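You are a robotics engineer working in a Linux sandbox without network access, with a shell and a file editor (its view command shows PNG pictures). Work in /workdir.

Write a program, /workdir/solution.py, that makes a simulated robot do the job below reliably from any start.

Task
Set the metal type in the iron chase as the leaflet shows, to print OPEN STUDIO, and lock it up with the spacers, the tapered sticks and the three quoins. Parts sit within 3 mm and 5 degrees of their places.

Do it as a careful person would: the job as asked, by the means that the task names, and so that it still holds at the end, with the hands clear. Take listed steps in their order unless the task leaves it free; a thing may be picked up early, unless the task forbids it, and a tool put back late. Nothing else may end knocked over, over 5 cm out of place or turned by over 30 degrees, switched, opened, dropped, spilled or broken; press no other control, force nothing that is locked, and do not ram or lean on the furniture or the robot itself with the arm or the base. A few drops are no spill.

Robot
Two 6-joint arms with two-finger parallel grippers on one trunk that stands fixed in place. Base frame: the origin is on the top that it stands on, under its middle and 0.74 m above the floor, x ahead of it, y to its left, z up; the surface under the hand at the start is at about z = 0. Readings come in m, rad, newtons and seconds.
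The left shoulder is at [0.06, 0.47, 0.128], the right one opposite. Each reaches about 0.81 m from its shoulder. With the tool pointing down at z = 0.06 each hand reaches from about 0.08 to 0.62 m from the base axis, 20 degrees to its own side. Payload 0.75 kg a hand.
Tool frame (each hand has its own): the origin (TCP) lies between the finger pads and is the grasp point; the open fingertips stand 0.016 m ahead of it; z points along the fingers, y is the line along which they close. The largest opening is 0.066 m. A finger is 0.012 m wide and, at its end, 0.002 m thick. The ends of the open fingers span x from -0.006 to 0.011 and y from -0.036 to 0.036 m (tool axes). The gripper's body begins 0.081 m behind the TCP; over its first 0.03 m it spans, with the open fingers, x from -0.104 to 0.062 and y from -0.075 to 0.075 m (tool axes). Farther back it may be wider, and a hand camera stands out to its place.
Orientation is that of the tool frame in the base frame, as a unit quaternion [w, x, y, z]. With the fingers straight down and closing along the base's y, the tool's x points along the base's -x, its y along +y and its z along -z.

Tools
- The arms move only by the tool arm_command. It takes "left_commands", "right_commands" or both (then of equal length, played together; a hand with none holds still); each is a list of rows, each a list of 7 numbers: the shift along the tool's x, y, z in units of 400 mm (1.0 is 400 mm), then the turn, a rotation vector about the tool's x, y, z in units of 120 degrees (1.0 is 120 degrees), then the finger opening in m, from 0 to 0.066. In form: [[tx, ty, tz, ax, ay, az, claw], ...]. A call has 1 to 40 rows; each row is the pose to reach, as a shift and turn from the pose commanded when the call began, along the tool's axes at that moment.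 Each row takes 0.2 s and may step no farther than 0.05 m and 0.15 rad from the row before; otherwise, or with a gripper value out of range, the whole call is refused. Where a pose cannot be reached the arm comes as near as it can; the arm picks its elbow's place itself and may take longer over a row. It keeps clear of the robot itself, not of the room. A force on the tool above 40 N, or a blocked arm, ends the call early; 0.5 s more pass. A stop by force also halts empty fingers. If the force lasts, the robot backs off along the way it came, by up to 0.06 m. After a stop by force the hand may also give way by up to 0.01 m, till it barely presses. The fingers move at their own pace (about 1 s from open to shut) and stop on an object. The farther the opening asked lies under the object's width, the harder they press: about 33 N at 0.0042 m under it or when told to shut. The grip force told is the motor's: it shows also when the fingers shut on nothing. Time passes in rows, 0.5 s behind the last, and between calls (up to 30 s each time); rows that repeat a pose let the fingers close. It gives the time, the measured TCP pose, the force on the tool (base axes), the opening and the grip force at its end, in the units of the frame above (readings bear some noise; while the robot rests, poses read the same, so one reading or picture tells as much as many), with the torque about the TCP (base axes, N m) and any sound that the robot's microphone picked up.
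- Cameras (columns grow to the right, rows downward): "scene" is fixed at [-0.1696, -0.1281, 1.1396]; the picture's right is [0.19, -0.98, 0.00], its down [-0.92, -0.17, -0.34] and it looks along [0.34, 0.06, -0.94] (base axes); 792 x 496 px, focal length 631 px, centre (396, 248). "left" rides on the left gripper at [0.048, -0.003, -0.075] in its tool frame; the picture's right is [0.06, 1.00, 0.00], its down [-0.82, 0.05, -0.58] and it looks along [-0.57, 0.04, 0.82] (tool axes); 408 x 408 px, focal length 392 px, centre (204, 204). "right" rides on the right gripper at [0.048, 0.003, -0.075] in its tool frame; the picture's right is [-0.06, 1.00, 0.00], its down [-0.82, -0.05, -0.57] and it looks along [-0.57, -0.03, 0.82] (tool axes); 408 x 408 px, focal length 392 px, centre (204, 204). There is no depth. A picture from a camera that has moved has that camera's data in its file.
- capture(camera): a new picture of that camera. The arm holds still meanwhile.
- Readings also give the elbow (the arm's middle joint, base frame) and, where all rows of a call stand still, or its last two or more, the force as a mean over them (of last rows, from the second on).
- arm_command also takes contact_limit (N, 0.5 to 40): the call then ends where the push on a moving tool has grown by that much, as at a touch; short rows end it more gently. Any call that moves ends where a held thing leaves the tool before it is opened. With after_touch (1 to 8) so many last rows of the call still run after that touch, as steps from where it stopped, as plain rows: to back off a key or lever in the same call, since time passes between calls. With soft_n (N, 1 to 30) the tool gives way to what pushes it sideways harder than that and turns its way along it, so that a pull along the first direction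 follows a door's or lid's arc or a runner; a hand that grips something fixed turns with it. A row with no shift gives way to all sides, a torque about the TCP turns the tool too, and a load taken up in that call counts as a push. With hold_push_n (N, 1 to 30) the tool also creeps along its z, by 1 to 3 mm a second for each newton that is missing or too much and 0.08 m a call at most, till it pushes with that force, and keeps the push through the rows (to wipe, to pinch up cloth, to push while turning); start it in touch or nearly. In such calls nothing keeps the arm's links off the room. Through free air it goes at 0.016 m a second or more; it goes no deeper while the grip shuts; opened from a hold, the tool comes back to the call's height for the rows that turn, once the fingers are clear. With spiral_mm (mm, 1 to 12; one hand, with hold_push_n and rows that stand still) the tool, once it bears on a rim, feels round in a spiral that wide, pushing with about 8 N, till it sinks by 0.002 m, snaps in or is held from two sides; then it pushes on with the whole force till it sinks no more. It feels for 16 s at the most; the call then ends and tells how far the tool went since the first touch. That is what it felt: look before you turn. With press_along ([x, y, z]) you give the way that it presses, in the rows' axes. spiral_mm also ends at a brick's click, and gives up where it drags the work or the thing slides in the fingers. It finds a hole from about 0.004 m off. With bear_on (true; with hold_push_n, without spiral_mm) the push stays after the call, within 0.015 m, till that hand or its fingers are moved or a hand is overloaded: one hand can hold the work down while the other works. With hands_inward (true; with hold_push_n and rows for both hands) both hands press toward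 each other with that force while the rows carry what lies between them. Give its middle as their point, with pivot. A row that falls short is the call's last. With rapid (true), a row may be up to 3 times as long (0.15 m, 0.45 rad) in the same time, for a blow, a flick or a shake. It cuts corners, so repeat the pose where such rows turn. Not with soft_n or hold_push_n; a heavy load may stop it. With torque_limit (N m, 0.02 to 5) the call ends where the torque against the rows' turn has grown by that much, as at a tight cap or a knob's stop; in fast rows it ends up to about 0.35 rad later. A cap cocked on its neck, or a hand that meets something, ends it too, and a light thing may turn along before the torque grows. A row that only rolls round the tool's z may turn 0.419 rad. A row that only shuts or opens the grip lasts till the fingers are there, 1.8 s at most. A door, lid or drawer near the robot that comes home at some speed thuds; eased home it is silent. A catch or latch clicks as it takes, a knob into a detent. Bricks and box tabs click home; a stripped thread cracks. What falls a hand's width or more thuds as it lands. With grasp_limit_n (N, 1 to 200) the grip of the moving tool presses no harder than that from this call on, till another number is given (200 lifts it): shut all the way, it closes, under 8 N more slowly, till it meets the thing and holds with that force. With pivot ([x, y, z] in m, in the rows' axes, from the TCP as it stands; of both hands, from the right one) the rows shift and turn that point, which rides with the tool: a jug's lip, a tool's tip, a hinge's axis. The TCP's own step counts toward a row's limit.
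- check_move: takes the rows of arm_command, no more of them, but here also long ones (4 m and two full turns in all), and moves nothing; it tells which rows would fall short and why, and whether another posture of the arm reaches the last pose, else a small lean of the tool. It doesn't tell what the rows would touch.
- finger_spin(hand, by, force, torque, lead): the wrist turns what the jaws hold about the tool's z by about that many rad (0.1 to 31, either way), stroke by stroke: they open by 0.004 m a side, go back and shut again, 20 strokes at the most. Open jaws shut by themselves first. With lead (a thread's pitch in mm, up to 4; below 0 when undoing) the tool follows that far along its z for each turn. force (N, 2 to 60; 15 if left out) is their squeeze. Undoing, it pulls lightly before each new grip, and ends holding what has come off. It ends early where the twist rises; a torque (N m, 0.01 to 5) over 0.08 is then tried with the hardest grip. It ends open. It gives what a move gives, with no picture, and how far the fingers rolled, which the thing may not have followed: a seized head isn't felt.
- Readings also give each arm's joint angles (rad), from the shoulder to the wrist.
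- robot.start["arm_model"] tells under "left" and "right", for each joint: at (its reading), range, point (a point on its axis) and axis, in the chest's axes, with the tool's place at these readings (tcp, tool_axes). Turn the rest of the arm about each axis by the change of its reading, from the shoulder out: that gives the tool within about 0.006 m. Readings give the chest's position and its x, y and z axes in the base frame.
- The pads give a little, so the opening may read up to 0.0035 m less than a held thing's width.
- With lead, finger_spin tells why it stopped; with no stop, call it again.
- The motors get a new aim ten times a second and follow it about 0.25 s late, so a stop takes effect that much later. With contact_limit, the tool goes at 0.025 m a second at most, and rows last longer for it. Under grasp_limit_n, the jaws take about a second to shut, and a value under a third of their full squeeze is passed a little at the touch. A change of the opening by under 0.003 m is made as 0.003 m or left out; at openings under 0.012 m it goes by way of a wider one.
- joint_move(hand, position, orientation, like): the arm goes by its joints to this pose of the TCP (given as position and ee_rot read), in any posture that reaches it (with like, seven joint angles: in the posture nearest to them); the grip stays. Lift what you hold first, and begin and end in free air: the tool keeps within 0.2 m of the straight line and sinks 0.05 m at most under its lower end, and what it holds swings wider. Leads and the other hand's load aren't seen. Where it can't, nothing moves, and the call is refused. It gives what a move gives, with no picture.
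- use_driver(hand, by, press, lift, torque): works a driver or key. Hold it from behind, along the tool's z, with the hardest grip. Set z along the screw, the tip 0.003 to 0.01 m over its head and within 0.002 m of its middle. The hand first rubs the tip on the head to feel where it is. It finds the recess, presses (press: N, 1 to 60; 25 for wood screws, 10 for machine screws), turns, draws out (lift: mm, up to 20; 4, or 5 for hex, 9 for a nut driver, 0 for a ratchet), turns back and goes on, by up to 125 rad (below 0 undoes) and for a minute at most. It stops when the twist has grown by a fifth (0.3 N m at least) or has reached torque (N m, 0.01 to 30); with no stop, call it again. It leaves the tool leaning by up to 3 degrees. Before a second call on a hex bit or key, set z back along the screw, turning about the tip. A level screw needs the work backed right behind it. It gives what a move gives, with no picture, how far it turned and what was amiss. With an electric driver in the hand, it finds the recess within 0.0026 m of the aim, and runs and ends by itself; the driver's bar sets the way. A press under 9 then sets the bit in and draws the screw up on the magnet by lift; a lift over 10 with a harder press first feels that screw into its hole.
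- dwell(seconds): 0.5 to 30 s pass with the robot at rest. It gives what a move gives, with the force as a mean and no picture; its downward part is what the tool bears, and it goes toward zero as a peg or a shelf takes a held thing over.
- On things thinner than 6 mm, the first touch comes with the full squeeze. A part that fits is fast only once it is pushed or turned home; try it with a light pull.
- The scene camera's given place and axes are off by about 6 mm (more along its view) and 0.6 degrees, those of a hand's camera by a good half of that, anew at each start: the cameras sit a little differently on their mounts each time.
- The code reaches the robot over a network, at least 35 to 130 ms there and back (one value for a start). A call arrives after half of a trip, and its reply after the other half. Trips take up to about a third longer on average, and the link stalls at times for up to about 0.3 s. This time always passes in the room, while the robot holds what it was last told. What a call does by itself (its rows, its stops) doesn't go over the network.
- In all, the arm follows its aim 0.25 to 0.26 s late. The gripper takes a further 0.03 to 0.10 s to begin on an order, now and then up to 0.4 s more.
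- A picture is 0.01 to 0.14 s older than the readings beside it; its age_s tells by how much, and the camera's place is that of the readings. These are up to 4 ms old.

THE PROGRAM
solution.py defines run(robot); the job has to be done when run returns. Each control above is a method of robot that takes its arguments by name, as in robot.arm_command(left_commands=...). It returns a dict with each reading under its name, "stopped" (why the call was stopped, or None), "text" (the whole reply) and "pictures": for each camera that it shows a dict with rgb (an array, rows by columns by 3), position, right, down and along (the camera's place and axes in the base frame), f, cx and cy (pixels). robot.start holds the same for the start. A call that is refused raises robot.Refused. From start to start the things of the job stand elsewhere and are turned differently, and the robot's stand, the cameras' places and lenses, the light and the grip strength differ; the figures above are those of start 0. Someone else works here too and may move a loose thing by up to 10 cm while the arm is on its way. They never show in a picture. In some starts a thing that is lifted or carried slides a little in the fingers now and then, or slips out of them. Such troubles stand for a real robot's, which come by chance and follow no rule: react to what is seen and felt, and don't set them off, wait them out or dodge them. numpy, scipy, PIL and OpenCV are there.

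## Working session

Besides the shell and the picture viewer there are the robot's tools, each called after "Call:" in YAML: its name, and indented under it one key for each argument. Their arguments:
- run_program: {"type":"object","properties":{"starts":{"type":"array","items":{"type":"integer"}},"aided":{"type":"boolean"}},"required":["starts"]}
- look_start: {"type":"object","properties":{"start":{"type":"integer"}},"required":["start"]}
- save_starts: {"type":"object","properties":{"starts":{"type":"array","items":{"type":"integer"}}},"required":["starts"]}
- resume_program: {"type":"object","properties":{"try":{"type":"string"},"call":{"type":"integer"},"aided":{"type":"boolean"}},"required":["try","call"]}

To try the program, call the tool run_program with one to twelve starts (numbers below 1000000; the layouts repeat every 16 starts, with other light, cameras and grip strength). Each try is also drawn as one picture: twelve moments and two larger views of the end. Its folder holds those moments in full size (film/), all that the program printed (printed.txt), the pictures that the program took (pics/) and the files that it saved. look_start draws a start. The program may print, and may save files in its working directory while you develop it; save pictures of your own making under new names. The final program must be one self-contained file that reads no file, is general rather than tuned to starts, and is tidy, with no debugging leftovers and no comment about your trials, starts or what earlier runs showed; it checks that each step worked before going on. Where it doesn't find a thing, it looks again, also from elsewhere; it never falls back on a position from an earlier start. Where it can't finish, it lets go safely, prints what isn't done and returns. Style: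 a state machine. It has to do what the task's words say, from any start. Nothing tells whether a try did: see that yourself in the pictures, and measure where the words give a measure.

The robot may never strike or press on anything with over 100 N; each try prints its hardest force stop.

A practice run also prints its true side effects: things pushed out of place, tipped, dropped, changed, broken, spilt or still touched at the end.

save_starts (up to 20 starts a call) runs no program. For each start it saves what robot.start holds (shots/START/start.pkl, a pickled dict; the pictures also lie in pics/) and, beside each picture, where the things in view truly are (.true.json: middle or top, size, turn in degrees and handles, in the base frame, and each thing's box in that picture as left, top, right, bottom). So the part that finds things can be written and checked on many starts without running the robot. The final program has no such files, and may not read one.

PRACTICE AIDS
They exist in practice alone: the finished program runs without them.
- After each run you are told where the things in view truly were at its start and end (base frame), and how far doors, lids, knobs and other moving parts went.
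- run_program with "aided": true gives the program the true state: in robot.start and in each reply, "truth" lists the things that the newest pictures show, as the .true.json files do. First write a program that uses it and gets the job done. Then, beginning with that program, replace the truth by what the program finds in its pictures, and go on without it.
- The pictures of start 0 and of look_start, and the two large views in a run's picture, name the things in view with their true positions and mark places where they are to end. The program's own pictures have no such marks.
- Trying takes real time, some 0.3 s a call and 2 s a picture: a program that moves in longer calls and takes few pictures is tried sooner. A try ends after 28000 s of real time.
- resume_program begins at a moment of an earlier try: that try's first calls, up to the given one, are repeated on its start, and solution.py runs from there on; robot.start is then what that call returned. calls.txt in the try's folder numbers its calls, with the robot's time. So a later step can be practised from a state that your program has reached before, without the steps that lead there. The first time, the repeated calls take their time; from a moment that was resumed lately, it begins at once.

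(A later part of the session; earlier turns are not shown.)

```bash
cd /workdir && sed -n 1,100p src/75_plan.py; cat src/10_base.py src/20_kin.py src/30_grip.py
```

```text
# ---------------------------------------------------------------------------------------------
# Planning grasps, and the trips on which parts are carried
# ---------------------------------------------------------------------------------------------

LET_GO = 4.5 * MM
ROOMY = 3.5 * MM
CARRY_HEIGHT = 0.046


def nearby(solids, points, distance):
    return solids[plane_gaps(points, solids).max(-1).min(0) < distance]


def finger_gap(tool, opening, solids):
    points = carry(tool, finger_points(opening))
    return min(gap_to(points, solids).min(), points[:, 2].min() + MM)


@dataclass
class Grasp:
    """A way to hold a part: the tool's pose in the part's frame, and the width between the fingers.

    The rest is the part's pose on a level table with the hand coming from above.
    """
    shape: Shape
    rest: np.ndarray
    hold: np.ndarray
    width: float
    cost: float

    @property
    def load(self):
        """Balls of the tool frame that hold the part."""
        return np.c_[carry(inverse(self.hold), self.shape.spine(7)), np.full(7, 0.016)]

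    def carrying(self, pose):
        """The tool's pose with the part lifted from this pose to the height at which it is carried."""
        return shift(z=CARRY_HEIGHT - carry(pose, self.shape.corners)[..., 2].min(-1)) @ pose @ self.hold

    def strain(self, bench, arm, pose):
        return np.maximum(bench.room.strain(arm, pose @ self.hold), bench.room.strain(arm, self.carrying(pose)))


def grasps(shape, face=Shape.BOTTOM, rolls=(0,), offsets=(0, -0.12, 0.12), heights=(0, 2.5 * MM)):
    """Grasps on a shape that lies on this face: across each pair of opposite sides, and leaning along them."""
    rest, found = shape.rests[face], []
    planes, corners = shape.box @ inverse(rest), carry(rest, shape.corners)
    bottom = max(5.5 * MM, corners[:, 2].max() - 18 * MM)
    for pair in [pair for pair in Shape.OPPOSITE_FACES if face not in pair]:
        for sides in (planes[list(pair)], planes[list(pair[::-1])]):
            axes = frame(sides[0, :3] - sides[1, :3], UP)
            along, across = axes[:3, 0], axes[:3, 1]
            for offset in offsets:
                point = at_height(carry(rest, shape.middle[None])[0, :2], 0) + offset * np.ptp(corners @ along) * along
                near, far = -plane_gaps(point + bottom * UP, sides) / (sides[:, :3] @ across)
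                on_glyph = shape.relief > 0 and Shape.TOP in pair
                for lean, roll, higher in grid(span(40, 10) * DEG, rolls, heights) if near - far < 0.045 else ():
                    height = bottom + higher + 5 * MM * abs(np.sin(lean)) + (near - far) / 2 * abs(np.sin(roll))
                    tool = (shift(*point + across * ((near + far) / 2 + on_glyph * sides[0, :3] @ rest[:3, 2] * shape.relief / 2)
                                  + height * UP) @ axes @ turn(0, roll) @ tool_pose(0, 0, 0, 0, lean) @ inverse(FINGERTIPS))
                    found.append(Grasp(shape, rest, inverse(rest) @ tool, near - far + on_glyph * shape.relief,
                                       (lean / (22 * DEG)) ** 2 + 5 * abs(offset) + 300 * higher + 6 * on_glyph))
    return [grasp for grasp in found if lowest(rest @ grasp.hold, BODY_BALLS) > Room.TALLEST_PART]


def pick_opening(grasp, pose, solids, margins=(2 * MM,)):
    """How wide the fingers can be open around a part that lies at this pose, or None."""
    for margin, spare in itertools.product(margins, (16 * MM, 11 * MM, 7 * MM)):
        if finger_gap(pose @ grasp.hold, grasp.width + spare, solids) > margin:
            return grasp.width + spare
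    return None


def set_backs(part):
    """The shifts from its place at which a part may be put down, to be pushed home from there."""
    if part.wedge is None:
        return at_height(grid(np.arange(24) * MM, np.arange(24) * MM), 0)
    return at_height(np.outer(np.arange(64) * MM, part.wedge), 0)


@dataclass
class Landing:
    """Where a part is lowered, with how much room round it, and where it is then slid to and let go."""
    drop: np.ndarray
    rest: np.ndarray
    room: float = ROOMY
    cost: float = 0.0


def landing(bench, part, grasp):
    """The best landing in the chase for a part that is held so."""
    place, backs = bench.chase.pose @ part.place, set_backs(part)
    shifts, lengths = backs @ place[:3, :3].T, np.abs(backs).sum(1)
    shut, opened = (carry(grasp.hold, finger_points(grasp.width + extra)) for extra in (0, LET_GO))
    low, rim = shut[:, 2] < Room.TALLEST_PART - FLOOR, part.shape.rim(3 * MM, part.shape.height / 2)
    solids = nearby(bench.solids(part), carry(place, np.r_[opened[low], rim]), norm(shifts).max() + 8 * MM)

    def gaps(pose, points):
        points = carry(pose, points)
        return np.array([gap_to(points + step, solids).min() for step in shifts])
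"""Sets the type for OPEN STUDIO in the iron chase and locks it up with sticks and quoins.

The job is a state machine (class Job). The arms first survey the table and calibrate themselves
on its grain. Each part is then found, picked, put down beside its place, pushed home and
measured, in the order of the leaflet. Lengths are in metres and angles in radians.
"""

import itertools
from dataclasses import dataclass, field, replace
from functools import cached_property

import cv2
import numpy as np
from scipy.ndimage import maximum_filter1d
from scipy.spatial import ConvexHull
from scipy.spatial.transform import Rotation

MM = 0.001
DEG = np.pi / 180


class Trouble(Exception):
    """A step could not be done as it was planned."""


# ---------------------------------------------------------------------------------------------
# Poses: 4 x 4 matrices, single or stacked
# ---------------------------------------------------------------------------------------------

def turn(axis, angle):
    """The pose that turns about the x (0), y (1) or z (2) axis."""
    angle = np.asarray(angle, float)
    pose = np.zeros(angle.shape + (4, 4))
    a, b = (axis + 1) % 3, (axis + 2) % 3
    pose[..., axis, axis] = pose[..., 3, 3] = 1
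    pose[..., a, a] = pose[..., b, b] = np.cos(angle)
    pose[..., b, a] = np.sin(angle)
    pose[..., a, b] = -np.sin(angle)
    return pose


def shift(x=0.0, y=0.0, z=0.0):
    x, y, z = np.broadcast_arrays(x, y, z)
    pose = turn(2, np.zeros(x.shape))
    pose[..., :3, 3] = np.stack([x, y, z], -1)
    return pose


def level(x, y, yaw, z=0.0):
    return shift(x, y, z) @ turn(2, yaw)


def screw(twist):
    """The pose given by a shift (first three numbers) and a rotation vector (last three)."""
    twist = np.asarray(twist, float)
    pose = shift(twist[..., 0], twist[..., 1], twist[..., 2])
    pose[..., :3, :3] = Rotation.from_rotvec(twist[..., 3:]).as_matrix()
    return pose


def unscrew(pose):
    return np.concatenate([pose[..., :3, 3], Rotation.from_matrix(pose[..., :3, :3]).as_rotvec()], -1)


def inverse(pose):
    back = np.zeros_like(pose)
    back[..., :3, :3] = np.swapaxes(pose[..., :3, :3], -1, -2)
    back[..., :3, 3] = -np.einsum('...ij,...j->...i', back[..., :3, :3], pose[..., :3, 3])
    back[..., 3, 3] = 1
    return back


def carry(pose, points):
    """Points (n x 3) moved by a pose, or by each of a stack of poses."""
    return points @ np.swapaxes(pose[..., :3, :3], -1, -2) + pose[..., None, :3, 3]


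def yaw_of(pose):
    return np.arctan2(pose[..., 1, 0], pose[..., 0, 0])


def wrap(angle):
    return (angle + np.pi) % (2 * np.pi) - np.pi


def norm(vectors):
    return np.linalg.norm(vectors, axis=-1)


def unit(vector):
    return vector / norm(vector)


def frame(y, z):
    """The turn that has this y axis, and its z axis as near as can be to this one."""
    x = unit(np.cross(y, z))
    pose = np.eye(4)
    pose[:3, :3] = np.c_[x, unit(y), np.cross(x, unit(y))]
    return pose


def flattened(pose):
    """The level pose with the same place and yaw."""
    return level(*pose[:2, 3], yaw_of(pose), pose[2, 3])


def grid(*axes):
    """Every combination of the given values, one to a row."""
    return np.stack(np.meshgrid(*axes, indexing='ij'), -1).reshape(-1, len(axes))


def span(reach, step):
    """Values from -reach to reach."""
    count = int(round(reach / step))
    return np.arange(-count, count + 1) * step


UP = np.array([0.0, 0.0, 1.0])
DOWN = turn(1, np.pi)
HALF_TURN = turn(2, np.pi)


def tool_pose(x, y, z, yaw, pitch=0.0, roll=0.0):
    """A tool that points down, turned by yaw and leaning by pitch and roll."""
    return level(x, y, yaw, z) @ turn(1, pitch) @ turn(0, roll) @ DOWN


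# ---------------------------------------------------------------------------------------------
# Kinematics. Joints: waist, shoulder, elbow, forearm roll, wrist pitch, wrist roll
# ---------------------------------------------------------------------------------------------

UPPER_ARM, UPPER_ARM_BEND, FOREARM, WRIST_TO_TCP = 0.30585, 0.19595, 0.3, 0.1998
JOINT_LOW = np.array([-2.4, -1.2, 0.42, -1.3, 0.3, -2.86])
JOINT_HIGH = np.array([2.4, 1.15, 2.9, 1.3, 2.08, 2.86])


class Kinematics:
    """One arm's geometry, and what has been learnt of how its readings are off."""

    # Joint offsets (6), shift and turn of the foot (6), shift and turn of the camera (6).
    SPREAD = np.r_[np.array([2, 1.5, 1.5, 5, 3, 5]) * DEG, [2 * MM] * 3, 0.4 * DEG, 0.4 * DEG, 1e-6,
                   [4 * MM] * 3, [0.4 * DEG] * 3]

    def __init__(self, shoulder, mount):
        self.shoulder = np.asarray(shoulder, float)
        self.given_mount = mount
        self.adopt(np.zeros(len(self.SPREAD)))

    def adopt(self, errors):
        self.errors = errors
        self.offsets = errors[:6]
        self.foot = shift(*self.shoulder) @ screw(errors[6:12]) @ shift(*-self.shoulder)
        self.mount = shift(*errors[12:15]) @ self.given_mount @ screw(np.r_[0, 0, 0, errors[15:18]])

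    def read_pose(self, joints):
        """The tool's pose as the robot reckons it from these joints."""
        q = np.moveaxis(joints, -1, 0)
        return (shift(*self.shoulder) @ turn(2, q[0]) @ turn(1, q[1] + UPPER_ARM_BEND) @ shift(z=UPPER_ARM)
                @ turn(1, q[2] - UPPER_ARM_BEND) @ shift(z=FOREARM)
                @ turn(2, q[3]) @ turn(1, q[4]) @ turn(2, q[5]) @ shift(z=WRIST_TO_TCP))

    def read_joints(self, pose):
        """The inverse of read_pose; NaN where the pose is out of reach."""
        wrist = pose[..., :3, 3] - WRIST_TO_TCP * pose[..., :3, 2] - self.shoulder
        out, reach = norm(wrist[..., :2]), norm(wrist)
        with np.errstate(invalid='ignore'):
            bend = np.arccos((reach ** 2 - UPPER_ARM ** 2 - FOREARM ** 2) / (2 * UPPER_ARM * FOREARM))
        waist = np.arctan2(wrist[..., 1], wrist[..., 0])
        lean = np.arctan2(out, wrist[..., 2]) - np.arctan2(FOREARM * np.sin(bend), UPPER_ARM + FOREARM * np.cos(bend))
        rest = turn(1, -lean - bend) @ turn(2, -waist) @ pose
        return np.stack([waist, lean - UPPER_ARM_BEND, bend + UPPER_ARM_BEND,
                         np.arctan2(rest[..., 1, 2], rest[..., 0, 2]),
                         np.arccos(np.clip(rest[..., 2, 2], -1, 1)),
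                         np.arctan2(rest[..., 2, 1], -rest[..., 2, 0])], -1)

    def pose(self, joints):
        """Where the tool truly is at these joint readings."""
        return self.foot @ self.read_pose(joints + self.offsets)

    def joints(self, pose):
        """The joint readings at which the tool is truly at this pose."""
        return self.read_joints(inverse(self.foot) @ pose) - self.offsets

    def reaches(self, pose):
        joints = self.joints(pose)
        both = np.stack([joints, joints + self.offsets])
        return np.all((both > JOINT_LOW) & (both < JOINT_HIGH), axis=(0, -1))

    def polar(self, pose):
        """Bearing, radius, height, yaw against the bearing, pitch and roll of a tool pose."""
        away = pose[:2, 3] - self.shoulder[:2]
        bearing = np.arctan2(away[1], away[0])
        yaw, pitch, roll = Rotation.from_matrix((pose @ DOWN)[:3, :3]).as_euler('ZYX')
        return np.array([bearing, norm(away), pose[2, 3], wrap(yaw - bearing), pitch, roll])

    def from_polar(self, polar):
        bearing, radius, z, yaw, pitch, roll = np.moveaxis(polar, -1, 0)
        return tool_pose(self.shoulder[0] + radius * np.cos(bearing), self.shoulder[1] + radius * np.sin(bearing),
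                         z, bearing + yaw, pitch, roll)


# ---------------------------------------------------------------------------------------------
# The gripper's shape, in the tool frame
# ---------------------------------------------------------------------------------------------

WIDE_OPEN, PAD_GIVE = 0.066, 0.4 * MM
FINGERTIPS = shift(3.6 * MM, 0, 16 * MM)
# Fingertips at this height pass over all the parts.
FREE_HEIGHT = 0.05
# Cuts through a finger: height over its tip, its x from and to, its y (beyond the tip's inner face) from and to.
FINGER_CUTS = np.array([[0, -1.4, 8.6, 0, 1.6], [48, -19.2, 17.7, 5, 23.2], [53, -21, 28, 5.5, 26],
                        [74, -28, 31, 7.5, 27]]) * MM
# Balls that hold the hand: x, y, z, radius.
BODY_BALLS = np.array([
    [0, 0, -0.095, 0.04], [0.012, 0.058, -0.095, 0.027], [-0.012, 0.058, -0.095, 0.027],
    [0.012, -0.058, -0.095, 0.027], [-0.012, -0.058, -0.095, 0.027], [0.052, 0, -0.08, 0.016],
    [-0.088, 0, -0.125, 0.036], [-0.05, 0, -0.14, 0.025], [0, 0, -0.15, 0.04], [0, 0, -0.2, 0.045]])
HAND_BALLS = np.r_[BODY_BALLS, [[0, 0.04, -0.05, 0.028], [0, -0.04, -0.05, 0.028],
                                [0.002, 0.034, -0.005, 0.014], [0.002, -0.034, -0.005, 0.014]]]
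NO_LOAD = np.zeros((0, 4))


def finger_corners(side, opening):
    """The four corners of each cut through a finger (cuts x 4 x 3)."""
    return np.array([[(x, side * (opening / 2 + y), FINGERTIPS[2, 3] - height)
                      for x, y in ((x0, y0), (x1, y0), (x1, y1), (x0, y1))] for height, x0, x1, y0, y1 in FINGER_CUTS])


def finger_points(opening):
    """Points all over the lower parts of both fingers."""
    points = []
    for side in (-1, 1):
        tip, root = finger_corners(side, opening)[:2]
        cuts = tip + (root - tip) * np.r_[np.linspace(0, 0.56, 19), 0.65, 0.75, 0.87, 1][:, None, None]
        points += [cuts, (cuts + np.roll(cuts, 1, 1)) / 2]
    return np.concatenate(points).reshape(-1, 3)


def finger_solids(opening):
    """The lower parts of both fingers, each as its bounding planes."""
    return np.array([ConvexHull(finger_corners(side, opening)[:2].reshape(-1, 3)).equations for side in (-1, 1)])


def raised(tool, height=FREE_HEIGHT, up=UP):
    """A tool pose moved up till the fingertips are at this height."""
    return shift(*np.multiply.outer(up / up[2], np.maximum(0, height - (tool @ FINGERTIPS)[..., 2, 3]))) @ tool
```

```bash
cd /workdir && cat src/50_shapes.py src/52_parts.py src/55_room.py
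```

```text
# ---------------------------------------------------------------------------------------------
# Shapes. A solid is six planes (outward normal and offset), so that solids stack into one array
# ---------------------------------------------------------------------------------------------

def outward(outline):
    """The unit normals of an outline's sides, to the right of the way round it."""
    sides = np.roll(outline, -1, 0) - outline
    return np.c_[sides[:, 1], -sides[:, 0]] / norm(sides)[:, None]


def prism(outline, bottom, top):
    normals = outward(outline)
    return np.r_[np.c_[normals, np.zeros(4), -(normals * outline).sum(1)], [[0, 0, 1, -top], [0, 0, -1, bottom]]]


def rectangle(x, y, length, width):
    return np.array([(x, y), (x + length, y), (x + length, y + width), (x, y + width)], float)


NO_SOLIDS = np.zeros((0, 6, 4))


def plane_gaps(points, solids):
    return np.tensordot(points, solids[..., :3], (-1, -1)) + solids[..., 3]


def gap_to(points, solids):
    """About how far each point lies outside the nearest solid; below zero inside one."""
    return plane_gaps(points, solids).max(-1).min(-1, initial=1.0)


def hidden(points, eye, solids):
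    """Which points a solid hides from the eye."""
    near, far = plane_gaps(points, solids) + 0.2 * MM, plane_gaps(eye, solids) + 0.2 * MM
    crossing = near / np.where(near == far, -1e-9, near - far)
    entry = np.where(far < near, crossing, 0).max(-1)
    leaving = np.where(far >= near, crossing, 1).min(-1)
    return (entry < leaving).any(-1)


def cut_up(outline, longest):
    """An outline's sides in pieces (n x 2 x 2), and each piece's outward normal."""
    pieces, normals = [], []
    for start, end, normal in zip(outline, np.roll(outline, -1, 0), outward(outline)):
        stops = np.linspace(start, end, int(norm(end - start) / longest) + 2)
        pieces += zip(stops, stops[1:])
        normals += [normal] * (len(stops) - 1)
    return np.array(pieces), np.array(normals)


def at_height(points, height):
    return np.concatenate([points, np.zeros_like(points[..., :1]) + height], -1)


@dataclass
class Wire:
    """What pictures can show of a thing: its edges in pieces, and the solids that hide them.

    A piece of a raised mark has a light side. It shows at the mark's foot where that side faces
    the eye, and else at the mark's top.
    """
    solids: np.ndarray
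    feet: np.ndarray
    tops: np.ndarray
    light_sides: np.ndarray
    weights: np.ndarray

    @property
    def on_mark(self):
        return self.light_sides.any(1)

    def pieces(self, eye):
        facing = ((eye - self.feet[:, 0]) * self.light_sides).sum(-1) > 0
        return np.where(facing[:, None, None], self.feet, self.tops)

    def moved(self, pose):
        return Wire(self.solids @ inverse(pose), carry(pose, self.feet), carry(pose, self.tops),
                    self.light_sides @ pose[:3, :3].T, self.weights)


def joined(wires):
    return Wire(*map(np.concatenate, zip(*[vars(wire).values() for wire in wires])))


def box_wire(outline, bottom, top):
    """The edges of a box. A short side weighs nearly as much as a long one."""
    flat, normals = cut_up(outline, 5 * MM + norm(outline).max() / 10)
    weights = (3 / (normals @ normals.T > 0.99).sum(1)) ** 0.7
    uprights = np.stack([at_height(outline, bottom + MM), at_height(outline, top - MM)], 1)
    pieces = np.concatenate([at_height(flat, bottom), at_height(flat, top), uprights])
    return Wire(NO_SOLIDS, pieces, pieces, np.zeros((len(pieces), 3)), np.r_[0.7 * weights, 1.3 * weights, np.ones(4)])


def mark_wire(outline, foot, top):
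    flat, normals = cut_up(outline, 8 * MM)
    return Wire(NO_SOLIDS, at_height(flat, foot), at_height(flat, top), at_height(normals, 0), np.ones(len(flat)))


def centroid(outline):
    following = np.roll(outline, -1, 0)
    areas = outline[:, 0] * following[:, 1] - outline[:, 1] * following[:, 0]
    return areas @ (outline + following) / (3 * areas.sum())


class Shape:
    """A box with a four-sided outline, perhaps hollow, perhaps with a mark on its top."""

    TOP, BOTTOM = 4, 5
    OPPOSITE_FACES = [(0, 2), (1, 3), (4, 5)]
    # The corners of each face. Corners 0 to 3 are the lower ones.
    FACES = np.array([(0, 1, 5, 4), (1, 2, 6, 5), (2, 3, 7, 6), (3, 0, 4, 7), (4, 5, 6, 7), (0, 1, 2, 3)])

    def __init__(self, outline, height, marks=(), relief=0.0, hollow=None, floor=0.0):
        self.outline, self.height, self.marks, self.relief = outline, height, marks, relief
        self.radius = norm(outline).max()
        self.box = prism(outline, 0, height)
        self.corners = np.r_[at_height(outline, 0), at_height(outline, height)]
        self.middle = np.r_[centroid(outline), height / 2]
        self.size = np.ptp(self.corners, axis=0)
        self.rims, solids = [outline], [self.box]
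        wires = [box_wire(outline, 0, height)] + [mark_wire(mark, height, height + relief) for mark in marks]
        if hollow is not None:
            self.rims.append(hollow)
            wires.append(box_wire(hollow, floor, height))
            solids = [prism(outline, 0, floor)] + [
                prism(np.array([outline[k - 1], outline[k], hollow[k], hollow[k - 1]]), 0, height) for k in range(4)]
        self.wire = replace(joined(wires), solids=np.array(solids))
        self.rests = np.array([self.rest(face) for face in range(6)])
        # Half turns after which the shape looks much the same.
        flank = int(norm(outline[1] - outline[0]) < norm(outline[2] - outline[1]))
        axes = shift(*self.middle) @ frame(self.box[flank, :3] - self.box[flank + 2, :3], UP)
        self.flips = [axes @ turn(axis, np.pi) @ inverse(axes) for axis in ([2] if marks else range(3))]

    def rest(self, face):
        """The shape's pose as it lies on this face at the origin."""
        if face == self.BOTTOM:
            return np.eye(4)
        if face == self.TOP:
            return shift(z=self.height + self.relief) @ DOWN
        tipped = turn(1, np.pi / 2) @ turn(2, -np.arctan2(*self.box[face, 1::-1]))
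        return shift(*-carry(tipped, self.corners[self.FACES[face]]).mean(0)) @ tipped

    def facing(self, pose, way):
        """The face that looks most nearly this way."""
        return int(np.argmax(self.box[:, :3] @ (way @ pose[:3, :3])))

    def ground(self, pose):
        """The frame under the face on which the shape lies."""
        return pose @ inverse(self.rests[self.facing(pose, -UP)])

    def face_points(self, face):
        """Points spread over a face, off its middle."""
        corners = self.corners[self.FACES[face]]
        a, b, c, d = np.roll(corners, int(norm(corners[1] - corners[0]) < norm(corners[2] - corners[1])), 0)
        along, across = grid([0.15, 0.38, 0.62, 0.85], [0.2, 0.8]).T[..., None]
        return (1 - across) * (a + (b - a) * along) + across * (d + (c - d) * along)

    def rim(self, spacing, height):
        """Points round the outline at this height."""
        return at_height(cut_up(self.outline, spacing)[0][:, 0], height)

    def spine(self, count):
        """Points along the middle of the shape, from end to end."""
        half = np.diag(self.size / 2)[np.argmax(self.size)]
        return self.corners.mean(0) + np.linspace(-half, half, count)


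# ---------------------------------------------------------------------------------------------
# The job as the leaflet shows it. Outlines are in millimetres from the chase's inner corner at
# the white mark: x runs down the page and y to the right
# ---------------------------------------------------------------------------------------------

BED, WALL, FLOOR, RIM = np.array([153, 209]), 14, 8 * MM, 24 * MM
# Colours of top faces: blueness and greenness against the table's.
GREY, BROWN, YELLOW = (0.58, 0.18), (-0.03, -0.29), (-0.53, -0.04)
GREEN, BLUE, RED = (0.68, 0.77), (1.43, 0.5), (-0.36, -0.69)


def loop(*numbers):
    return np.reshape(numbers, (-1, 2)).astype(float)


def mirrored(axis, *numbers):
    half = loop(*numbers)
    return np.r_[half, half[::-1] * np.where(np.arange(2) == axis, -1, 1)]


def half_turned(*numbers):
    return np.r_[loop(*numbers), -loop(*numbers)]


# Glyphs about their blocks' middles. Each loop has the glyph on its left.
STAR_ANGLES = np.arange(16) * np.pi / 8
GLYPHS = {
    'star': [np.c_[np.cos(STAR_ANGLES), np.sin(STAR_ANGLES)] * np.tile([9.5, 4.5], 8)[:, None]],
    'N': [half_turned(-18.5, -13.5, 18.5, -13.5, 18.5, -5.5, 0.8, 5.5, 18.5, 5.5)],
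    'E': [mirrored(0, 4.3, -8, 4.3, 2.5, 9.5, 2.5, 9.5, -10, 18.5, -10, 18.5, 10)],
    'P': [loop(-18.5, 10.8, -18.5, -2.5, -17.8, -5.2, -15.2, -8.5, -11.2, -10.4, -5, -11, 1.1, -9.9, 4.7, -7.6,
               6.6, -3.5, 6.6, 2.5, 18.5, 2.5, 18.5, 10.8), loop(-9.5, 2.5, -2.1, 2.5, -2.4, -1, -5.8, -2.5, -9.2, -1)],
    'O': [mirrored(0, 3, -12.9, 8.5, -12, 13.7, -9.7, 17.3, -5.5, 18.5, 0, 17.3, 5.5, 13.7, 9.7, 8.5, 12, 3, 12.9),
          mirrored(0, 2.3, 4.9, 6.6, 4.1, 9.4, 1.8, 9.4, -1.8, 6.6, -4.1, 2.3, -4.9)],
    'I': [rectangle(-18.5, -6, 37, 12)],
    'D': [mirrored(0, 0.5, -12, 10.3, -10.4, 16.4, -6.2, 18.5, 1.3, 18.5, 12),
          mirrored(0, 9.5, 4, 9.4, 0.4, 7.5, -2.5, 2, -3.7)],
    'U': [mirrored(1, 9.5, -1.3, 8, -3.1, 4.8, -4.3, -18.5, -4.4, -18.5, -12.5, 6, -12.4, 12.6, -10.6, 16.5, -7.2,
                   18.3, -2.7)],
    'T': [mirrored(1, -18.5, -11.6, -9, -11.6, -9, -4, 18.5, -4)],
    'S': [loop(-18.5, -0.7, -17.4, -5.1, -14.7, -8.3, -11.2, -9.8, -7, -10.2, -6.9, -3.2, -9, -2.7, -10.4, -1.3,
               -10, 1.9, -7.7, 2.6, -6.3, 1.5, -3.7, -5.4, -1.8, -8.4, 1.3, -10.2, 6.1, -10.9, 11.6, -10.1, 15.4, -8.2,
               17.6, -5.2, 18.5, 0.4, 17.4, 5.5, 15.9, 7.9, 13.3, 9.8, 9.7, 10.7, 5.9, 10.8, 5.9, 3.6, 9, 2.9,
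               10.1, 1.3, 9.8, -2, 7.2, -2.8, 5.7, -1.4, 2.7, 6.3, 0.7, 8.5, -2.7, 10.2, -8.6, 10.5, -13.2, 9.5,
               -16.2, 7.2, -18, 3.6)],
}
BLOCK_WIDTHS = {'star': 22, 'N': 30, 'E': 23, 'P': 24, 'O': 29, 'I': 15, 'D': 27, 'U': 28, 'T': 26, 'S': 25}


@dataclass(eq=False)
class Part:
    """A thing of the job. Its place is given in the chase's frame, its pose in the base frame.

    A reversible part may go in turned by half a turn. A quoin's wedge is the way out of its slot.
    The pose of a lost part tells only where to begin looking. Mishaps are the arms and grasps
    with which something went wrong.
    """
    name: str
    shape: Shape
    colour: tuple
    place: np.ndarray = None
    reversible: bool = False
    wedge: tuple = None
    pose: np.ndarray = field(default_factory=lambda: shift(0.3))
    lost: bool = True
    dropped: bool = False
    mishaps: list = field(default_factory=list)

    @property
    def solids(self):
        return self.shape.wire.solids @ inverse(self.pose)

    @property
    def top(self):
        return carry(self.pose, self.shape.corners)[:, 2].max() + self.shape.relief

    @property
    def upright(self):
        return self.shape.facing(self.pose, UP) == Shape.TOP

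    @property
    def plain(self):
        """Whether it is a plain bar, the same either way up."""
        return self.reversible and not self.shape.marks

    def lay(self, pose):
        """Notes where the part has been found."""
        upside_down = self.shape.facing(pose, UP) == Shape.BOTTOM
        self.pose, self.lost = pose @ self.shape.rests[Shape.TOP] if upside_down and self.plain else pose, False


def make_chase():
    inner = rectangle(*-BED / 2, *BED) * MM
    outer = rectangle(*-BED / 2 - WALL, *BED + 2 * WALL) * MM
    white = outer[0] + loop(2.6, 2.6, 2.6, 40, 11, 40, 11, 11, 40, 11, 40, 2.6) * MM
    return Part('chase', Shape(outer, RIM, [white], hollow=inner, floor=FLOOR), GREY)


def make_part(name, outline, height, colour, reversible=False, glyph=(), wedge=None):
    middle = outline.mean(0)
    shape = Shape((outline - middle) * MM, height * MM, [points * MM for points in glyph], 3 * MM if glyph else 0.0)
    return Part(name, shape, colour, shift(*(middle - BED / 2) * MM, FLOOR), reversible, wedge)


def make_row(top, signs):
    lefts = 17 + np.cumsum([0] + [BLOCK_WIDTHS[sign] for sign in signs])
    return [make_part(f'{sign} block', rectangle(top, left, 42, BLOCK_WIDTHS[sign]), 20, GREY,
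                      sign in ('star', 'N', 'O', 'I'), GLYPHS[sign]) for sign, left in zip(signs, lefts)]


def make_parts():
    """The parts in the order in which they go in."""
    return [
        make_part('short spacer', rectangle(0, 0, 108, 17), 16, BROWN, True),
        make_part('long spacer', rectangle(0, 17, 17, 149), 16, BROWN, True),
        *make_row(17, ['star', 'N', 'E', 'P', 'O', 'star']),
        make_part('thin strip', rectangle(59, 17, 8, 149), 16, YELLOW, True),
        *make_row(67, 'OIDUTS'),
        make_part('short stick', loop(0, 167, 108, 167, 108, 178.2, 0, 191.7), 16, GREY),
        make_part('long stick', loop(109, 0, 139, 0, 118.25, 166, 109, 166), 16, GREY),
        make_part('green quoin', loop(40, 187.9, 76, 183.4, 76, 209, 40, 209), 20, GREEN, wedge=(1, -1 / 16)),
        make_part('red quoin', loop(136.5, 24.5, 153, 24.5, 153, 60.5, 132, 60.5), 20, RED, wedge=(-1 / 16, 1)),
        make_part('blue quoin', loop(126.5, 104.5, 153, 104.5, 153, 140.5, 122, 140.5), 20, BLUE, wedge=(-1 / 16, 1))]


# ---------------------------------------------------------------------------------------------
# Clearance from the big things, and ways between poses
# ---------------------------------------------------------------------------------------------

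def lowest(poses, balls):
    """The height of the lowest point of these balls of the tool frame."""
    return (carry(poses, balls[:, :3])[..., 2] - balls[:, 3]).min(-1)


class Room:
    """The things that stand taller than the parts: the post, the arms' feet and the leaflet."""

    LEAFLET_LEAN = 17 * DEG
    NEXT_BENCH = -0.665
    TALLEST_PART = 0.036

    def __init__(self, arms):
        # Upright cylinders: x, y, radius, top.
        self.cylinders = [(0, 0, 0.05, 0.06), (0, 0, 0.036, 1.0)]
        for arm in arms:
            x, y, _ = arm.kinematics.shoulder
            self.cylinders += [(x, y, 0.106, 0.02), (x, y, 0.072, 0.085), (x, y, 0.058, 0.175), (x - 0.12, y, 0.06, 0.06)]
        # The middle of the leaflet's foot, with x pointing behind it. Till it is found, all the far side is shunned.
        self.leaflet, self.leaflet_found = level(0.475, 0, 0), False

    def set_leaflet(self, pose):
        if pose is not None:
            self.leaflet, self.leaflet_found = pose, True

    @property
    def solids(self):
        """The leaflet, a tent."""
        half = 0.22 if self.leaflet_found else 0.36
        tent = prism(rectangle(0, -half, 0.25, 2 * half), 0, 0.3)
        tent[3] = tent[3] @ turn(1, -self.LEAFLET_LEAN)
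        return tent[None] @ inverse(self.leaflet)

    def body_distance(self, points):
        x, y, z = np.moveaxis(points, -1, 0)
        gaps = []
        for cx, cy, radius, top in self.cylinders:
            out, up = np.hypot(x - cx, y - cy) - radius, z - top
            gaps.append(np.minimum(np.maximum(out, up), 0) + np.hypot(np.maximum(out, 0), np.maximum(up, 0)))
        return np.min(gaps, 0)

    def distance(self, points):
        next_bench = points[..., 1] - self.NEXT_BENCH + np.maximum(0, points[..., 2] - 0.3)
        return np.min([next_bench, gap_to(points, self.solids), self.body_distance(points)], 0)

    def body_clearance(self, poses):
        """The least gap between the hand and the robot's own post and feet."""
        return (self.body_distance(carry(poses, HAND_BALLS[:, :3])) - HAND_BALLS[:, 3]).min(-1)

    def clearance(self, poses, balls=HAND_BALLS):
        """The least gap between the hand (or these balls of the tool frame) and the big things."""
        return (self.distance(carry(poses, balls[:, :3])) - balls[:, 3]).min(-1)

    def strain(self, arm, poses):
        """How awkward each tool pose is for the arm; infinite where it must not work."""
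        joints = arm.kinematics.joints(poses)
        slack = np.minimum(joints - JOINT_LOW - (0, 0, 0.15, 0, 0, 0), JOINT_HIGH - joints).min(-1)
        gap = self.clearance(poses)
        past_post = (-arm.side * joints[..., 0] > 85 * DEG) & (norm(poses[..., :3, 3] - arm.kinematics.shoulder) > 0.45)
        usable = arm.kinematics.reaches(poses) & (slack > 0.04) & (gap > 5 * MM) & ~past_post
        usable &= lowest(poses, BODY_BALLS) > self.TALLEST_PART
        return np.where(usable, 8 * np.maximum(0, 0.25 - slack) + 50 * np.maximum(0, 0.03 - gap), np.inf)

    def way(self, arm, start, goal, load=NO_LOAD):
        """Tool poses, one to a row, from the start to the goal. A load is carried at half the pace."""
        kinematics, balls, pace = arm.kinematics, np.r_[HAND_BALLS, load], 0.55 if len(load) else 1
        first, last = kinematics.polar(start), kinematics.polar(goal)
        ends = self.clearance(np.array([start, goal]), balls)
        floor = min(self.TALLEST_PART, lowest(np.array([start, goal]), balls).min() - 3 * MM)

        def attempt(stops, margin):
            poses = []
            for a, b in zip(stops, stops[1:]):
                change = np.abs(b - a)
                length = np.hypot(change[0] * max(a[1], b[1]), norm(change[1:3]))
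                twist = np.hypot(abs(b[0] + b[3] - a[0] - a[3]), norm(change[4:]))
                rows = int(max(length / (0.042 * pace), twist / 0.13)) + 1
                poses.append(kinematics.from_polar(a + np.outer(np.arange(1, rows + 1) / rows, b - a)))
            poses = np.concatenate(poses)
            rows = np.arange(len(poses)) * 0.002 * pace
            needed = np.minimum(margin, np.minimum(ends[0] + rows, ends[1] + rows[::-1]) - 0.001)
            free = (kinematics.reaches(poses[:-1]).all() and (self.clearance(poses, balls) >= needed).all()
                    and lowest(poses, balls).min() > floor)
            return poses if free else None

        height = max(first[2], last[2])
        bearings = np.r_[np.linspace(first[0], last[0], 3), -arm.side * np.array([15, 40, 60]) * DEG]
        places = grid(bearings, [0.24, 0.3, 0.36, 0.42, 0.48], [height, height + 0.05])
        detours = norm((places - first[:3]) * (0.4, 1, 9)) + norm((places - last[:3]) * (0.4, 1, 9))
        routes = [[first, last]] + [[first, *[np.r_[place, turned] for turned in turns], last]
                                    for place in places[np.argsort(detours)]
                                    for turns in ([(first[3:] + last[3:]) / 2], [first[3:], last[3:]])]
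        for margin, stops in itertools.product((0.03, 0.012), routes):
            poses = attempt(stops, margin)
            if poses is not None:
                return poses
        raise Trouble(f'no free way for the {arm.hand} hand')
```

```bash
cd /workdir && cat src/60_arm.py dev/hook.py dev/drop.py dev/sum.sh dev/ed.py; ls runs | tail -30
```

```text
# ---------------------------------------------------------------------------------------------
# Moving an arm
# ---------------------------------------------------------------------------------------------

class Arm:
    """Moves one arm to true poses, allowing for its calibration, its sag and its joints' friction."""

    IDLE_FRICTION = np.array([2.4, 1.3, 2.2, 2.8, 2.8, 3.3]) * 1e-3

    def __init__(self, robot, hand):
        self.robot, self.hand = robot, hand
        self.side = 1 if hand == 'left' else -1
        start, shot = robot.start, robot.start['pictures'][hand]
        self.lens = Lens(shot)
        shoulder = np.add(start['arm_model'][hand]['point'][1], (0, 0, start['chest position'][2]))
        self.kinematics = Kinematics(shoulder, inverse(self.read_pose(start)) @ camera_pose(shot))
        self.wood = None
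        self.opening = WIDE_OPEN
        self.take(start)
        self.lose_aim()

    def read_pose(self, reply):
        w, x, y, z = reply[f'{self.hand}_ee_rot']
        pose = shift(*reply[f'{self.hand}_position'])
        pose[:3, :3] = Rotation.from_quat([x, y, z, w]).as_matrix()
        return pose

    def take(self, reply):
        self.read = self.read_pose(reply)
        self.joints = self.kinematics.read_joints(self.read)
        self.width = reply[f'{self.hand}_width']
        self.force = np.array(reply[f'{self.hand}_ft_force'])

    def lose_aim(self):
        """Notes that the commanded pose is known only roughly, as after a stop."""
        self.aim, self.wanted, self.aim_known = self.read, self.joints, False
        self.heading, self.bias = np.zeros((2, 6))

    def fix_aim(self):
        """Makes the commanded pose known exactly, by commanding it outright. Only in free air."""
        x, y, z, w = Rotation.from_matrix(self.aim[:3, :3]).as_quat()
        try:
            self.take(self.robot.joint_move(hand=self.hand, position=self.aim[:3, 3].tolist(),
                                            orientation=[float(part) for part in (w, x, y, z)]))
            self.aim_known = True
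        except self.robot.Refused:
            pass

    @property
    def pose(self):
        return self.kinematics.pose(self.joints)

    @property
    def goal(self):
        return self.kinematics.pose(self.wanted)

    @property
    def miss(self):
        """From where the fingertips are to where they should be."""
        return (self.goal @ FINGERTIPS - self.pose @ FINGERTIPS)[:3, 3]

    def aim_for(self, joints):
        """The pose to command so that the joints, moving as they last did, come to rest here."""
        upper, fore = np.sin(joints[1] + UPPER_ARM_BEND), np.sin(joints[1] + joints[2])
        sag = np.array([0, 0.0142 * upper + 0.0111 * fore, 0.0081 * fore, 0, 0, 0])
        return self.kinematics.read_pose(joints - sag + self.heading * (self.IDLE_FRICTION + 0.65 * np.abs(sag)) + self.bias)

    def follow(self, poses, opening=None, **options):
        """Runs the tool through true poses, one to a row. Gives why it stopped, or None."""
        rows = self.kinematics.joints(np.array(poses))
        if np.isnan(rows).any():
            raise Trouble('a pose is out of reach')
        aims = []
        for joints in rows:
            self.heading = np.clip(self.heading + (joints - self.wanted) / 0.002, -1, 1)
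            self.wanted = joints
            aims.append(self.aim_for(joints))
        return self.send(aims, opening, **options)

    def glide(self, goal, step=0.012, **options):
        """Moves along a straight line, and eases in."""
        start = self.goal
        change = unscrew(inverse(start) @ goal)
        rows = int(max(norm(change[:3]) / step, norm(change[3:]) / 0.08)) + 1
        shares = np.r_[np.arange(1, rows) / rows, 1 - 0.25 / rows, 1]
        return self.follow(start @ screw(np.outer(shares, change)), **options)

    def correct(self):
        """Shifts the aim against what the joints still miss."""
        errors = np.clip(self.wanted - self.joints, -0.015, 0.015)
        self.bias += errors * np.where(errors * self.heading > 0, 0.7, 0.35)
        self.heading = np.where(np.abs(errors) > 0.003, np.sign(errors), self.heading)
        self.send([self.aim_for(self.wanted)])

    def trim(self, sideways=1.0 * MM, upright=3.0 * MM):
        """Corrects the aim till the fingertips are this near to their goal."""
        for _ in range(4):
            if norm(self.miss[:2]) > sideways or abs(self.miss[2]) > upright:
                self.correct()

    def descend(self, goal):
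        """Lowers the tool to a goal. False if it meets something on the way."""
        if self.glide(goal, contact_limit=35):
            return False
        # Friction too can hold the tool up, but with less force than a contact shows.
        for _ in range(2):
            if self.miss[2] < -3.5 * MM and self.force[2] < 11:
                self.correct()
        return self.miss[2] > -5.5 * MM

    def rise(self, height=FREE_HEIGHT):
        """Lifts the fingertips to this height: straight up or, at full stretch, a little toward the shoulder."""
        top = raised(self.goal, height)
        inward = unit(self.kinematics.shoulder[:2] - top[:2, 3])
        goals = shift(*np.outer(inward, [0, 4 * MM, 10 * MM, 20 * MM])) @ top
        stopped = self.glide(goals[np.argmax(self.kinematics.reaches(goals))])
        if stopped:
            raise Trouble(f'the {self.hand} hand was stopped as it rose: {stopped}')

    def holds(self, width):
        """Whether the shut fingers are about this far apart."""
        return abs(self.width + PAD_GIVE - width) < 3.5 * MM

    def grip(self, opening):
        self.send([self.aim], opening)

    def send(self, aims, opening=None, **options):
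        """Sends commanded poses in as many calls as it takes. Gives why it stopped, or None."""
        self.opening = self.opening if opening is None else opening
        rows = []
        for last, aim in zip([self.aim] + aims, aims):
            step = unscrew(inverse(last) @ aim)
            parts = int(max(norm(step[:3]) / 0.049, norm(step[3:]) / 0.148)) + 1
            rows += [last @ screw(step * part / parts) for part in range(1, parts + 1)]
        while rows:
            steps = unscrew(inverse(self.aim) @ np.array(rows[:40]))
            far = np.flatnonzero((norm(steps[:, :3]) > 0.39) | (norm(steps[:, 3:]) > 2.05))
            steps = steps[:far[0]] if len(far) else steps
            reply = self.robot.arm_command(**self.commands(steps, self.opening), **options)
            self.take(reply)
            stopped = reply['stopped'] or next((reply[name] for name in reply if 'out of reach' in name), None)
            if stopped:
                self.lose_aim()
                return stopped
            self.aim, rows = rows[len(steps) - 1], rows[len(steps):]
        return None

    def commands(self, steps, opening):
        rows = np.c_[steps[:, :3] / 0.4, steps[:, 3:] / (120 * DEG), np.full(len(steps), opening)]
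        return {f'{self.hand}_commands': rows.round(9).tolist()}

    def may_follow(self, poses, opening):
        """Whether the robot would let the tool run through these true poses."""
        aims = self.kinematics.read_pose(self.kinematics.joints(poses))
        steps = unscrew(inverse(self.aim) @ aims[::-(len(aims) // 40 + 1)][::-1])
        for last, step in zip(steps, steps[1:]):
            long_way = step[3:] * (1 - 2 * np.pi / max(norm(step[3:]), 1e-9))
            if norm(long_way - last[3:]) < norm(step[3:] - last[3:]):
                step[3:] = long_way
        return 'short' not in self.robot.check_move(**self.commands(steps, opening))['text']

    def look(self):
        return View(self, self.robot.capture(camera=self.hand)['pictures'][self.hand])




# ======== development hook ========
import pickle as _pickle, time as _time
np.set_printoptions(precision=1, suppress=True, linewidth=200)
REC = []
FITS = []
_LOG = open('log.txt', 'w')
class _Rec:
    def __init__(s, robot):
        s._r = robot; s.Refused = robot.Refused; s.start = robot.start; REC.append(('start', {}, robot.start))
    def __getattr__(s, name):
        def call(**kw):
            try: r = getattr(s._r, name)(**kw)
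            except s.Refused as e:
                REC.append((name, kw, ('refused', str(e)))); note('REFUSED', name, str(e)); raise
            REC.append((name, kw, r))
            if r.get('stopped'): note('STOPPED', r['stopped'])
            for k in r:
                if name != 'check_move' and not (k.startswith(('left', 'right', 'chest')) and 'reach' not in k or k in ('stopped', 'text', 'clock', 'pictures', 'taken')): note('EXTRA', k, r[k])
            return r
        return call
def note(*items):
    out = []
    for k, a in enumerate(items):
        if isinstance(a, Fit):
            e = unscrew(inverse(items[k + 1]) @ a.pose)
            out.append(f's{a.score:.2f} n{a.shown:.0f} d{e[:3] / MM}{e[3:] / DEG}')
            FITS.append((len(REC) - 1, items[0] if items[0] != 'held' else JOB.part.name, a, JOB.bench.chase.pose if items[0] == 'chase' else None, items[k + 1]))
        elif isinstance(a, Arm): out.append(f'{a.hand[0]} miss{a.miss / MM} F{a.force} w{a.width / MM:.1f}')
        elif isinstance(a, Trip):
            g = a.grasp; out.append(f'{a.arm.hand} cost{a.cost:.1f} w{g.width / MM:.0f} lean{np.degrees(np.arccos(np.clip(-g.hold[2, 2],-1,1))):.0f} ' + ('' if a.stage is None else f'stage{a.stage[:2, 3] / MM}') + ('' if a.meeting is None else f'MEET{a.meeting[:3, 3] / MM} take w{a.take_over.width / MM:.0f} angle{np.degrees(np.arccos(g.hold[:3, 2] @ a.take_over.hold[:3, 2])):.0f} gap{hands_gap(g, a.take_over) / MM:.1f}'))
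        elif isinstance(a, Push): out.append(f'{a.arm.hand} cost{a.cost:.1f} lean{np.degrees(np.arccos(np.clip(-a.start[2, 2],-1,1))):.0f} face{(a.end - a.start)[:3, 3] @ a.start[:3, :3] / MM} way{(a.end - a.start)[:2, 3] / MM}')
        elif isinstance(a, np.ndarray) and a.shape == (4, 4): pass
        elif isinstance(a, np.ndarray) and a.shape == (4, 2): out.append(f'mean{a.mean(0) / MM} max{a.max(0) / MM}')
        elif isinstance(a, float): out.append(f'{a:.4g}')
        else: out.append(str(a))
    print(len(REC) - 1, *out, file=_LOG, flush=True)
_print = print
def print(*a, **k):
    _print(*a, **k)
    if not k: note('PRINT', *a)
_Job = Job
SNAPS = {}
class Job(_Job):
    def __init__(s, robot):
        super().__init__(robot); global JOB; JOB = s
    def choose(s):
        b = s.bench
        SNAPS[len(REC) - 1] = dict(poses=[p.pose for p in [b.chase] + b.parts], done=[b.parts.index(p) for p in b.set_parts], lost=[p.lost for p in [b.chase] + b.parts],
                                   dropped=[p.dropped for p in [b.chase] + b.parts], steps=[(b.parts.index(t.part), t.slack) for t in s.steps], spot=s.doubtful_spot)
        return super().choose()
def apply_snap(b, snap):
    for k, (p, pose) in enumerate(zip([b.chase] + b.parts, snap['poses'])):
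        p.lost = snap['lost'][k] if 'lost' in snap else pose is None
        p.dropped = snap['dropped'][k] if 'dropped' in snap else pose is None
        if pose is not None: p.pose = pose
    b.set_parts = [b.parts[k] for k in snap['done']]; b.surveyed = True
def restore(robot, path, call):
    """A job as it stood at a call of an earlier try (for resume_program)."""
    d = _pickle.load(open(f'/workdir/runs/{path}/rec.pkl', 'rb'))
    robot.start = d['rec'][0][2]; REC[:] = d['rec'][:call + 1]; FITS.clear()
    job = Job(robot); b = job.bench; snap = d['snaps'][call]
    last = [r for _, _, r in REC if isinstance(r, dict) and 'left_position' in r][-1]
    for a, e, w in zip(b.arms, d['errors'], d['wood']):
        a.kinematics.adopt(e); a.wood = w; a.take(last); a.lose_aim()
    apply_snap(b, snap); b.room.set_leaflet(d['leaflet']); job.doubtful_spot = snap.get('spot')
    job.steps = [Step(b.parts[k], slack) for k, slack in snap['steps']] if 'steps' in snap else [t for t in job.steps if t.part not in b.set_parts]
    if job.steps: job.step = job.steps[0]
    return job
_run = run
def run(robot):
    t = _time.time()
    try: (globals().get('experiment') or _run)(_Rec(robot))
    finally:
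        _pickle.dump(dict(rec=REC, fits=[(n, k, f.pose if c is None else f.pose @ inverse(p) @ c) for n, k, f, c, p in FITS],
                          errors=[a.kinematics.errors for a in JOB.bench.arms], wood=[a.wood for a in JOB.bench.arms],
                          poses=[p.pose for p in [JOB.bench.chase] + JOB.bench.parts], leaflet=JOB.bench.room.leaflet, snaps=SNAPS), open('rec.pkl', 'wb'))
        print('real %.0f s, cpu %.0f s, done %d' % (_time.time() - t, _time.process_time(), len(JOB.bench.set_parts)))
# ======== forced drops (development) ========
DROP_P = 0.3
_Job2 = Job
class Job(_Job2):
    def __init__(s, robot):
        super().__init__(robot); s.tested = set()
        s.rng = np.random.default_rng(int(np.asarray(robot.start['pictures']['left']['rgb']).sum()) + 1)
    def bring(s):
        b, arm, part, grasp = s.bench, s.arm, s.part, s.trip.grasp
        if part in s.tested or s.trip.stage is not None: return super().bring()
        s.tested.add(part)
        if s.rng.random() > DROP_P * (1 if part.shape.relief else 1.6): return super().bring()
        b.park(b.other(arm)); b.parked.discard(arm); arm.bias = np.zeros(6)
        poses = list(b.room.way(arm, arm.goal, grasp.carrying(landing(b, part, grasp).drop), grasp.load))
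        left = norm(np.array(poses)[:, :2, 3] - poses[-1][:2, 3])
        want = s.rng.uniform(0, 0.15)
        k = int(np.argmax(left <= want)); first = poses[:max(k, 1)]; rest = (poses[max(k, 1):] + [poses[-1]] * 2)[:2]
        aims = []
        for j in arm.kinematics.joints(np.array(first + rest)):
            arm.heading = np.clip(arm.heading + (j - arm.wanted) / 0.002, -1, 1); arm.wanted = j; aims.append(arm.aim_for(j))
        if len(aims) > 6: 
            if arm.send(aims[:-6]): raise Trouble('stopped')
        tail = aims[-6:]; steps = unscrew(inverse(arm.aim) @ np.array(tail)); cmd = arm.commands(steps, 0)
        for row in cmd[arm.hand + '_commands'][-2:]: row[6] = min(0.066, grasp.width + 0.012)
        arm.take(arm.robot.arm_command(**cmd)); arm.lose_aim(); arm.fix_aim(); arm.grip(0)
        note('FORCED', part.name, 'at', (inverse(b.chase.pose) @ arm.pose)[:2, 3] / MM)
        raise Trouble(f'forced drop of the {part.name}')
#!/bin/bash
# short digest of run logs
for r in "$@"; do echo "== $r: pushes $(grep -ac ' push ' $r/log.txt) stages $(grep -ac 'stage\[' $r/log.txt) quoins $(grep -a -A1 'quoin s' $r/log.txt | grep -a offset | sed 's/.*mean//; s/ max.*//' | tr -s ' ' | tail -${Q:-6} | tr -d '\n')"; grep -a "PRINT\|EXTRA\|FORCED\|locate\|MEET\|taken\|REFUSED" $r/log.txt | grep -av "PRINT real\|forme is set" | cut -c1-${W:-150} | uniq -f1 | head -${N:-10}; done
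def sub(p,a,b):
    p='/workdir/src/'+p+'.py'; s=open(p).read(); assert s.count(a)==1,(p,a,s.count(a)); open(p,'w').write(s.replace(a,b))
def between(p,a,b,new):
    p='/workdir/src/'+p+'.py'; s=open(p).read(); assert s.count(a)==1,(p,a,s.count(a)); i=s.index(a); j=s.index(b,i+1) if b else len(s); open(p,'w').write(s[:i]+new+s[j:])
019_start8
019_start9
020_start0
021_start11
021_start12
021_start2
021_start6
021_start8
021_start9
023_start11
023_start12
023_start2
023_start6
023_start8
023_start9
024_start6
025_start16
025_start17
025_start19
025_start20
025_start21
025_start23
025_start26
025_start29
029_start30
029_start47
029_start52
029_start60
029_start71
029_start73
```

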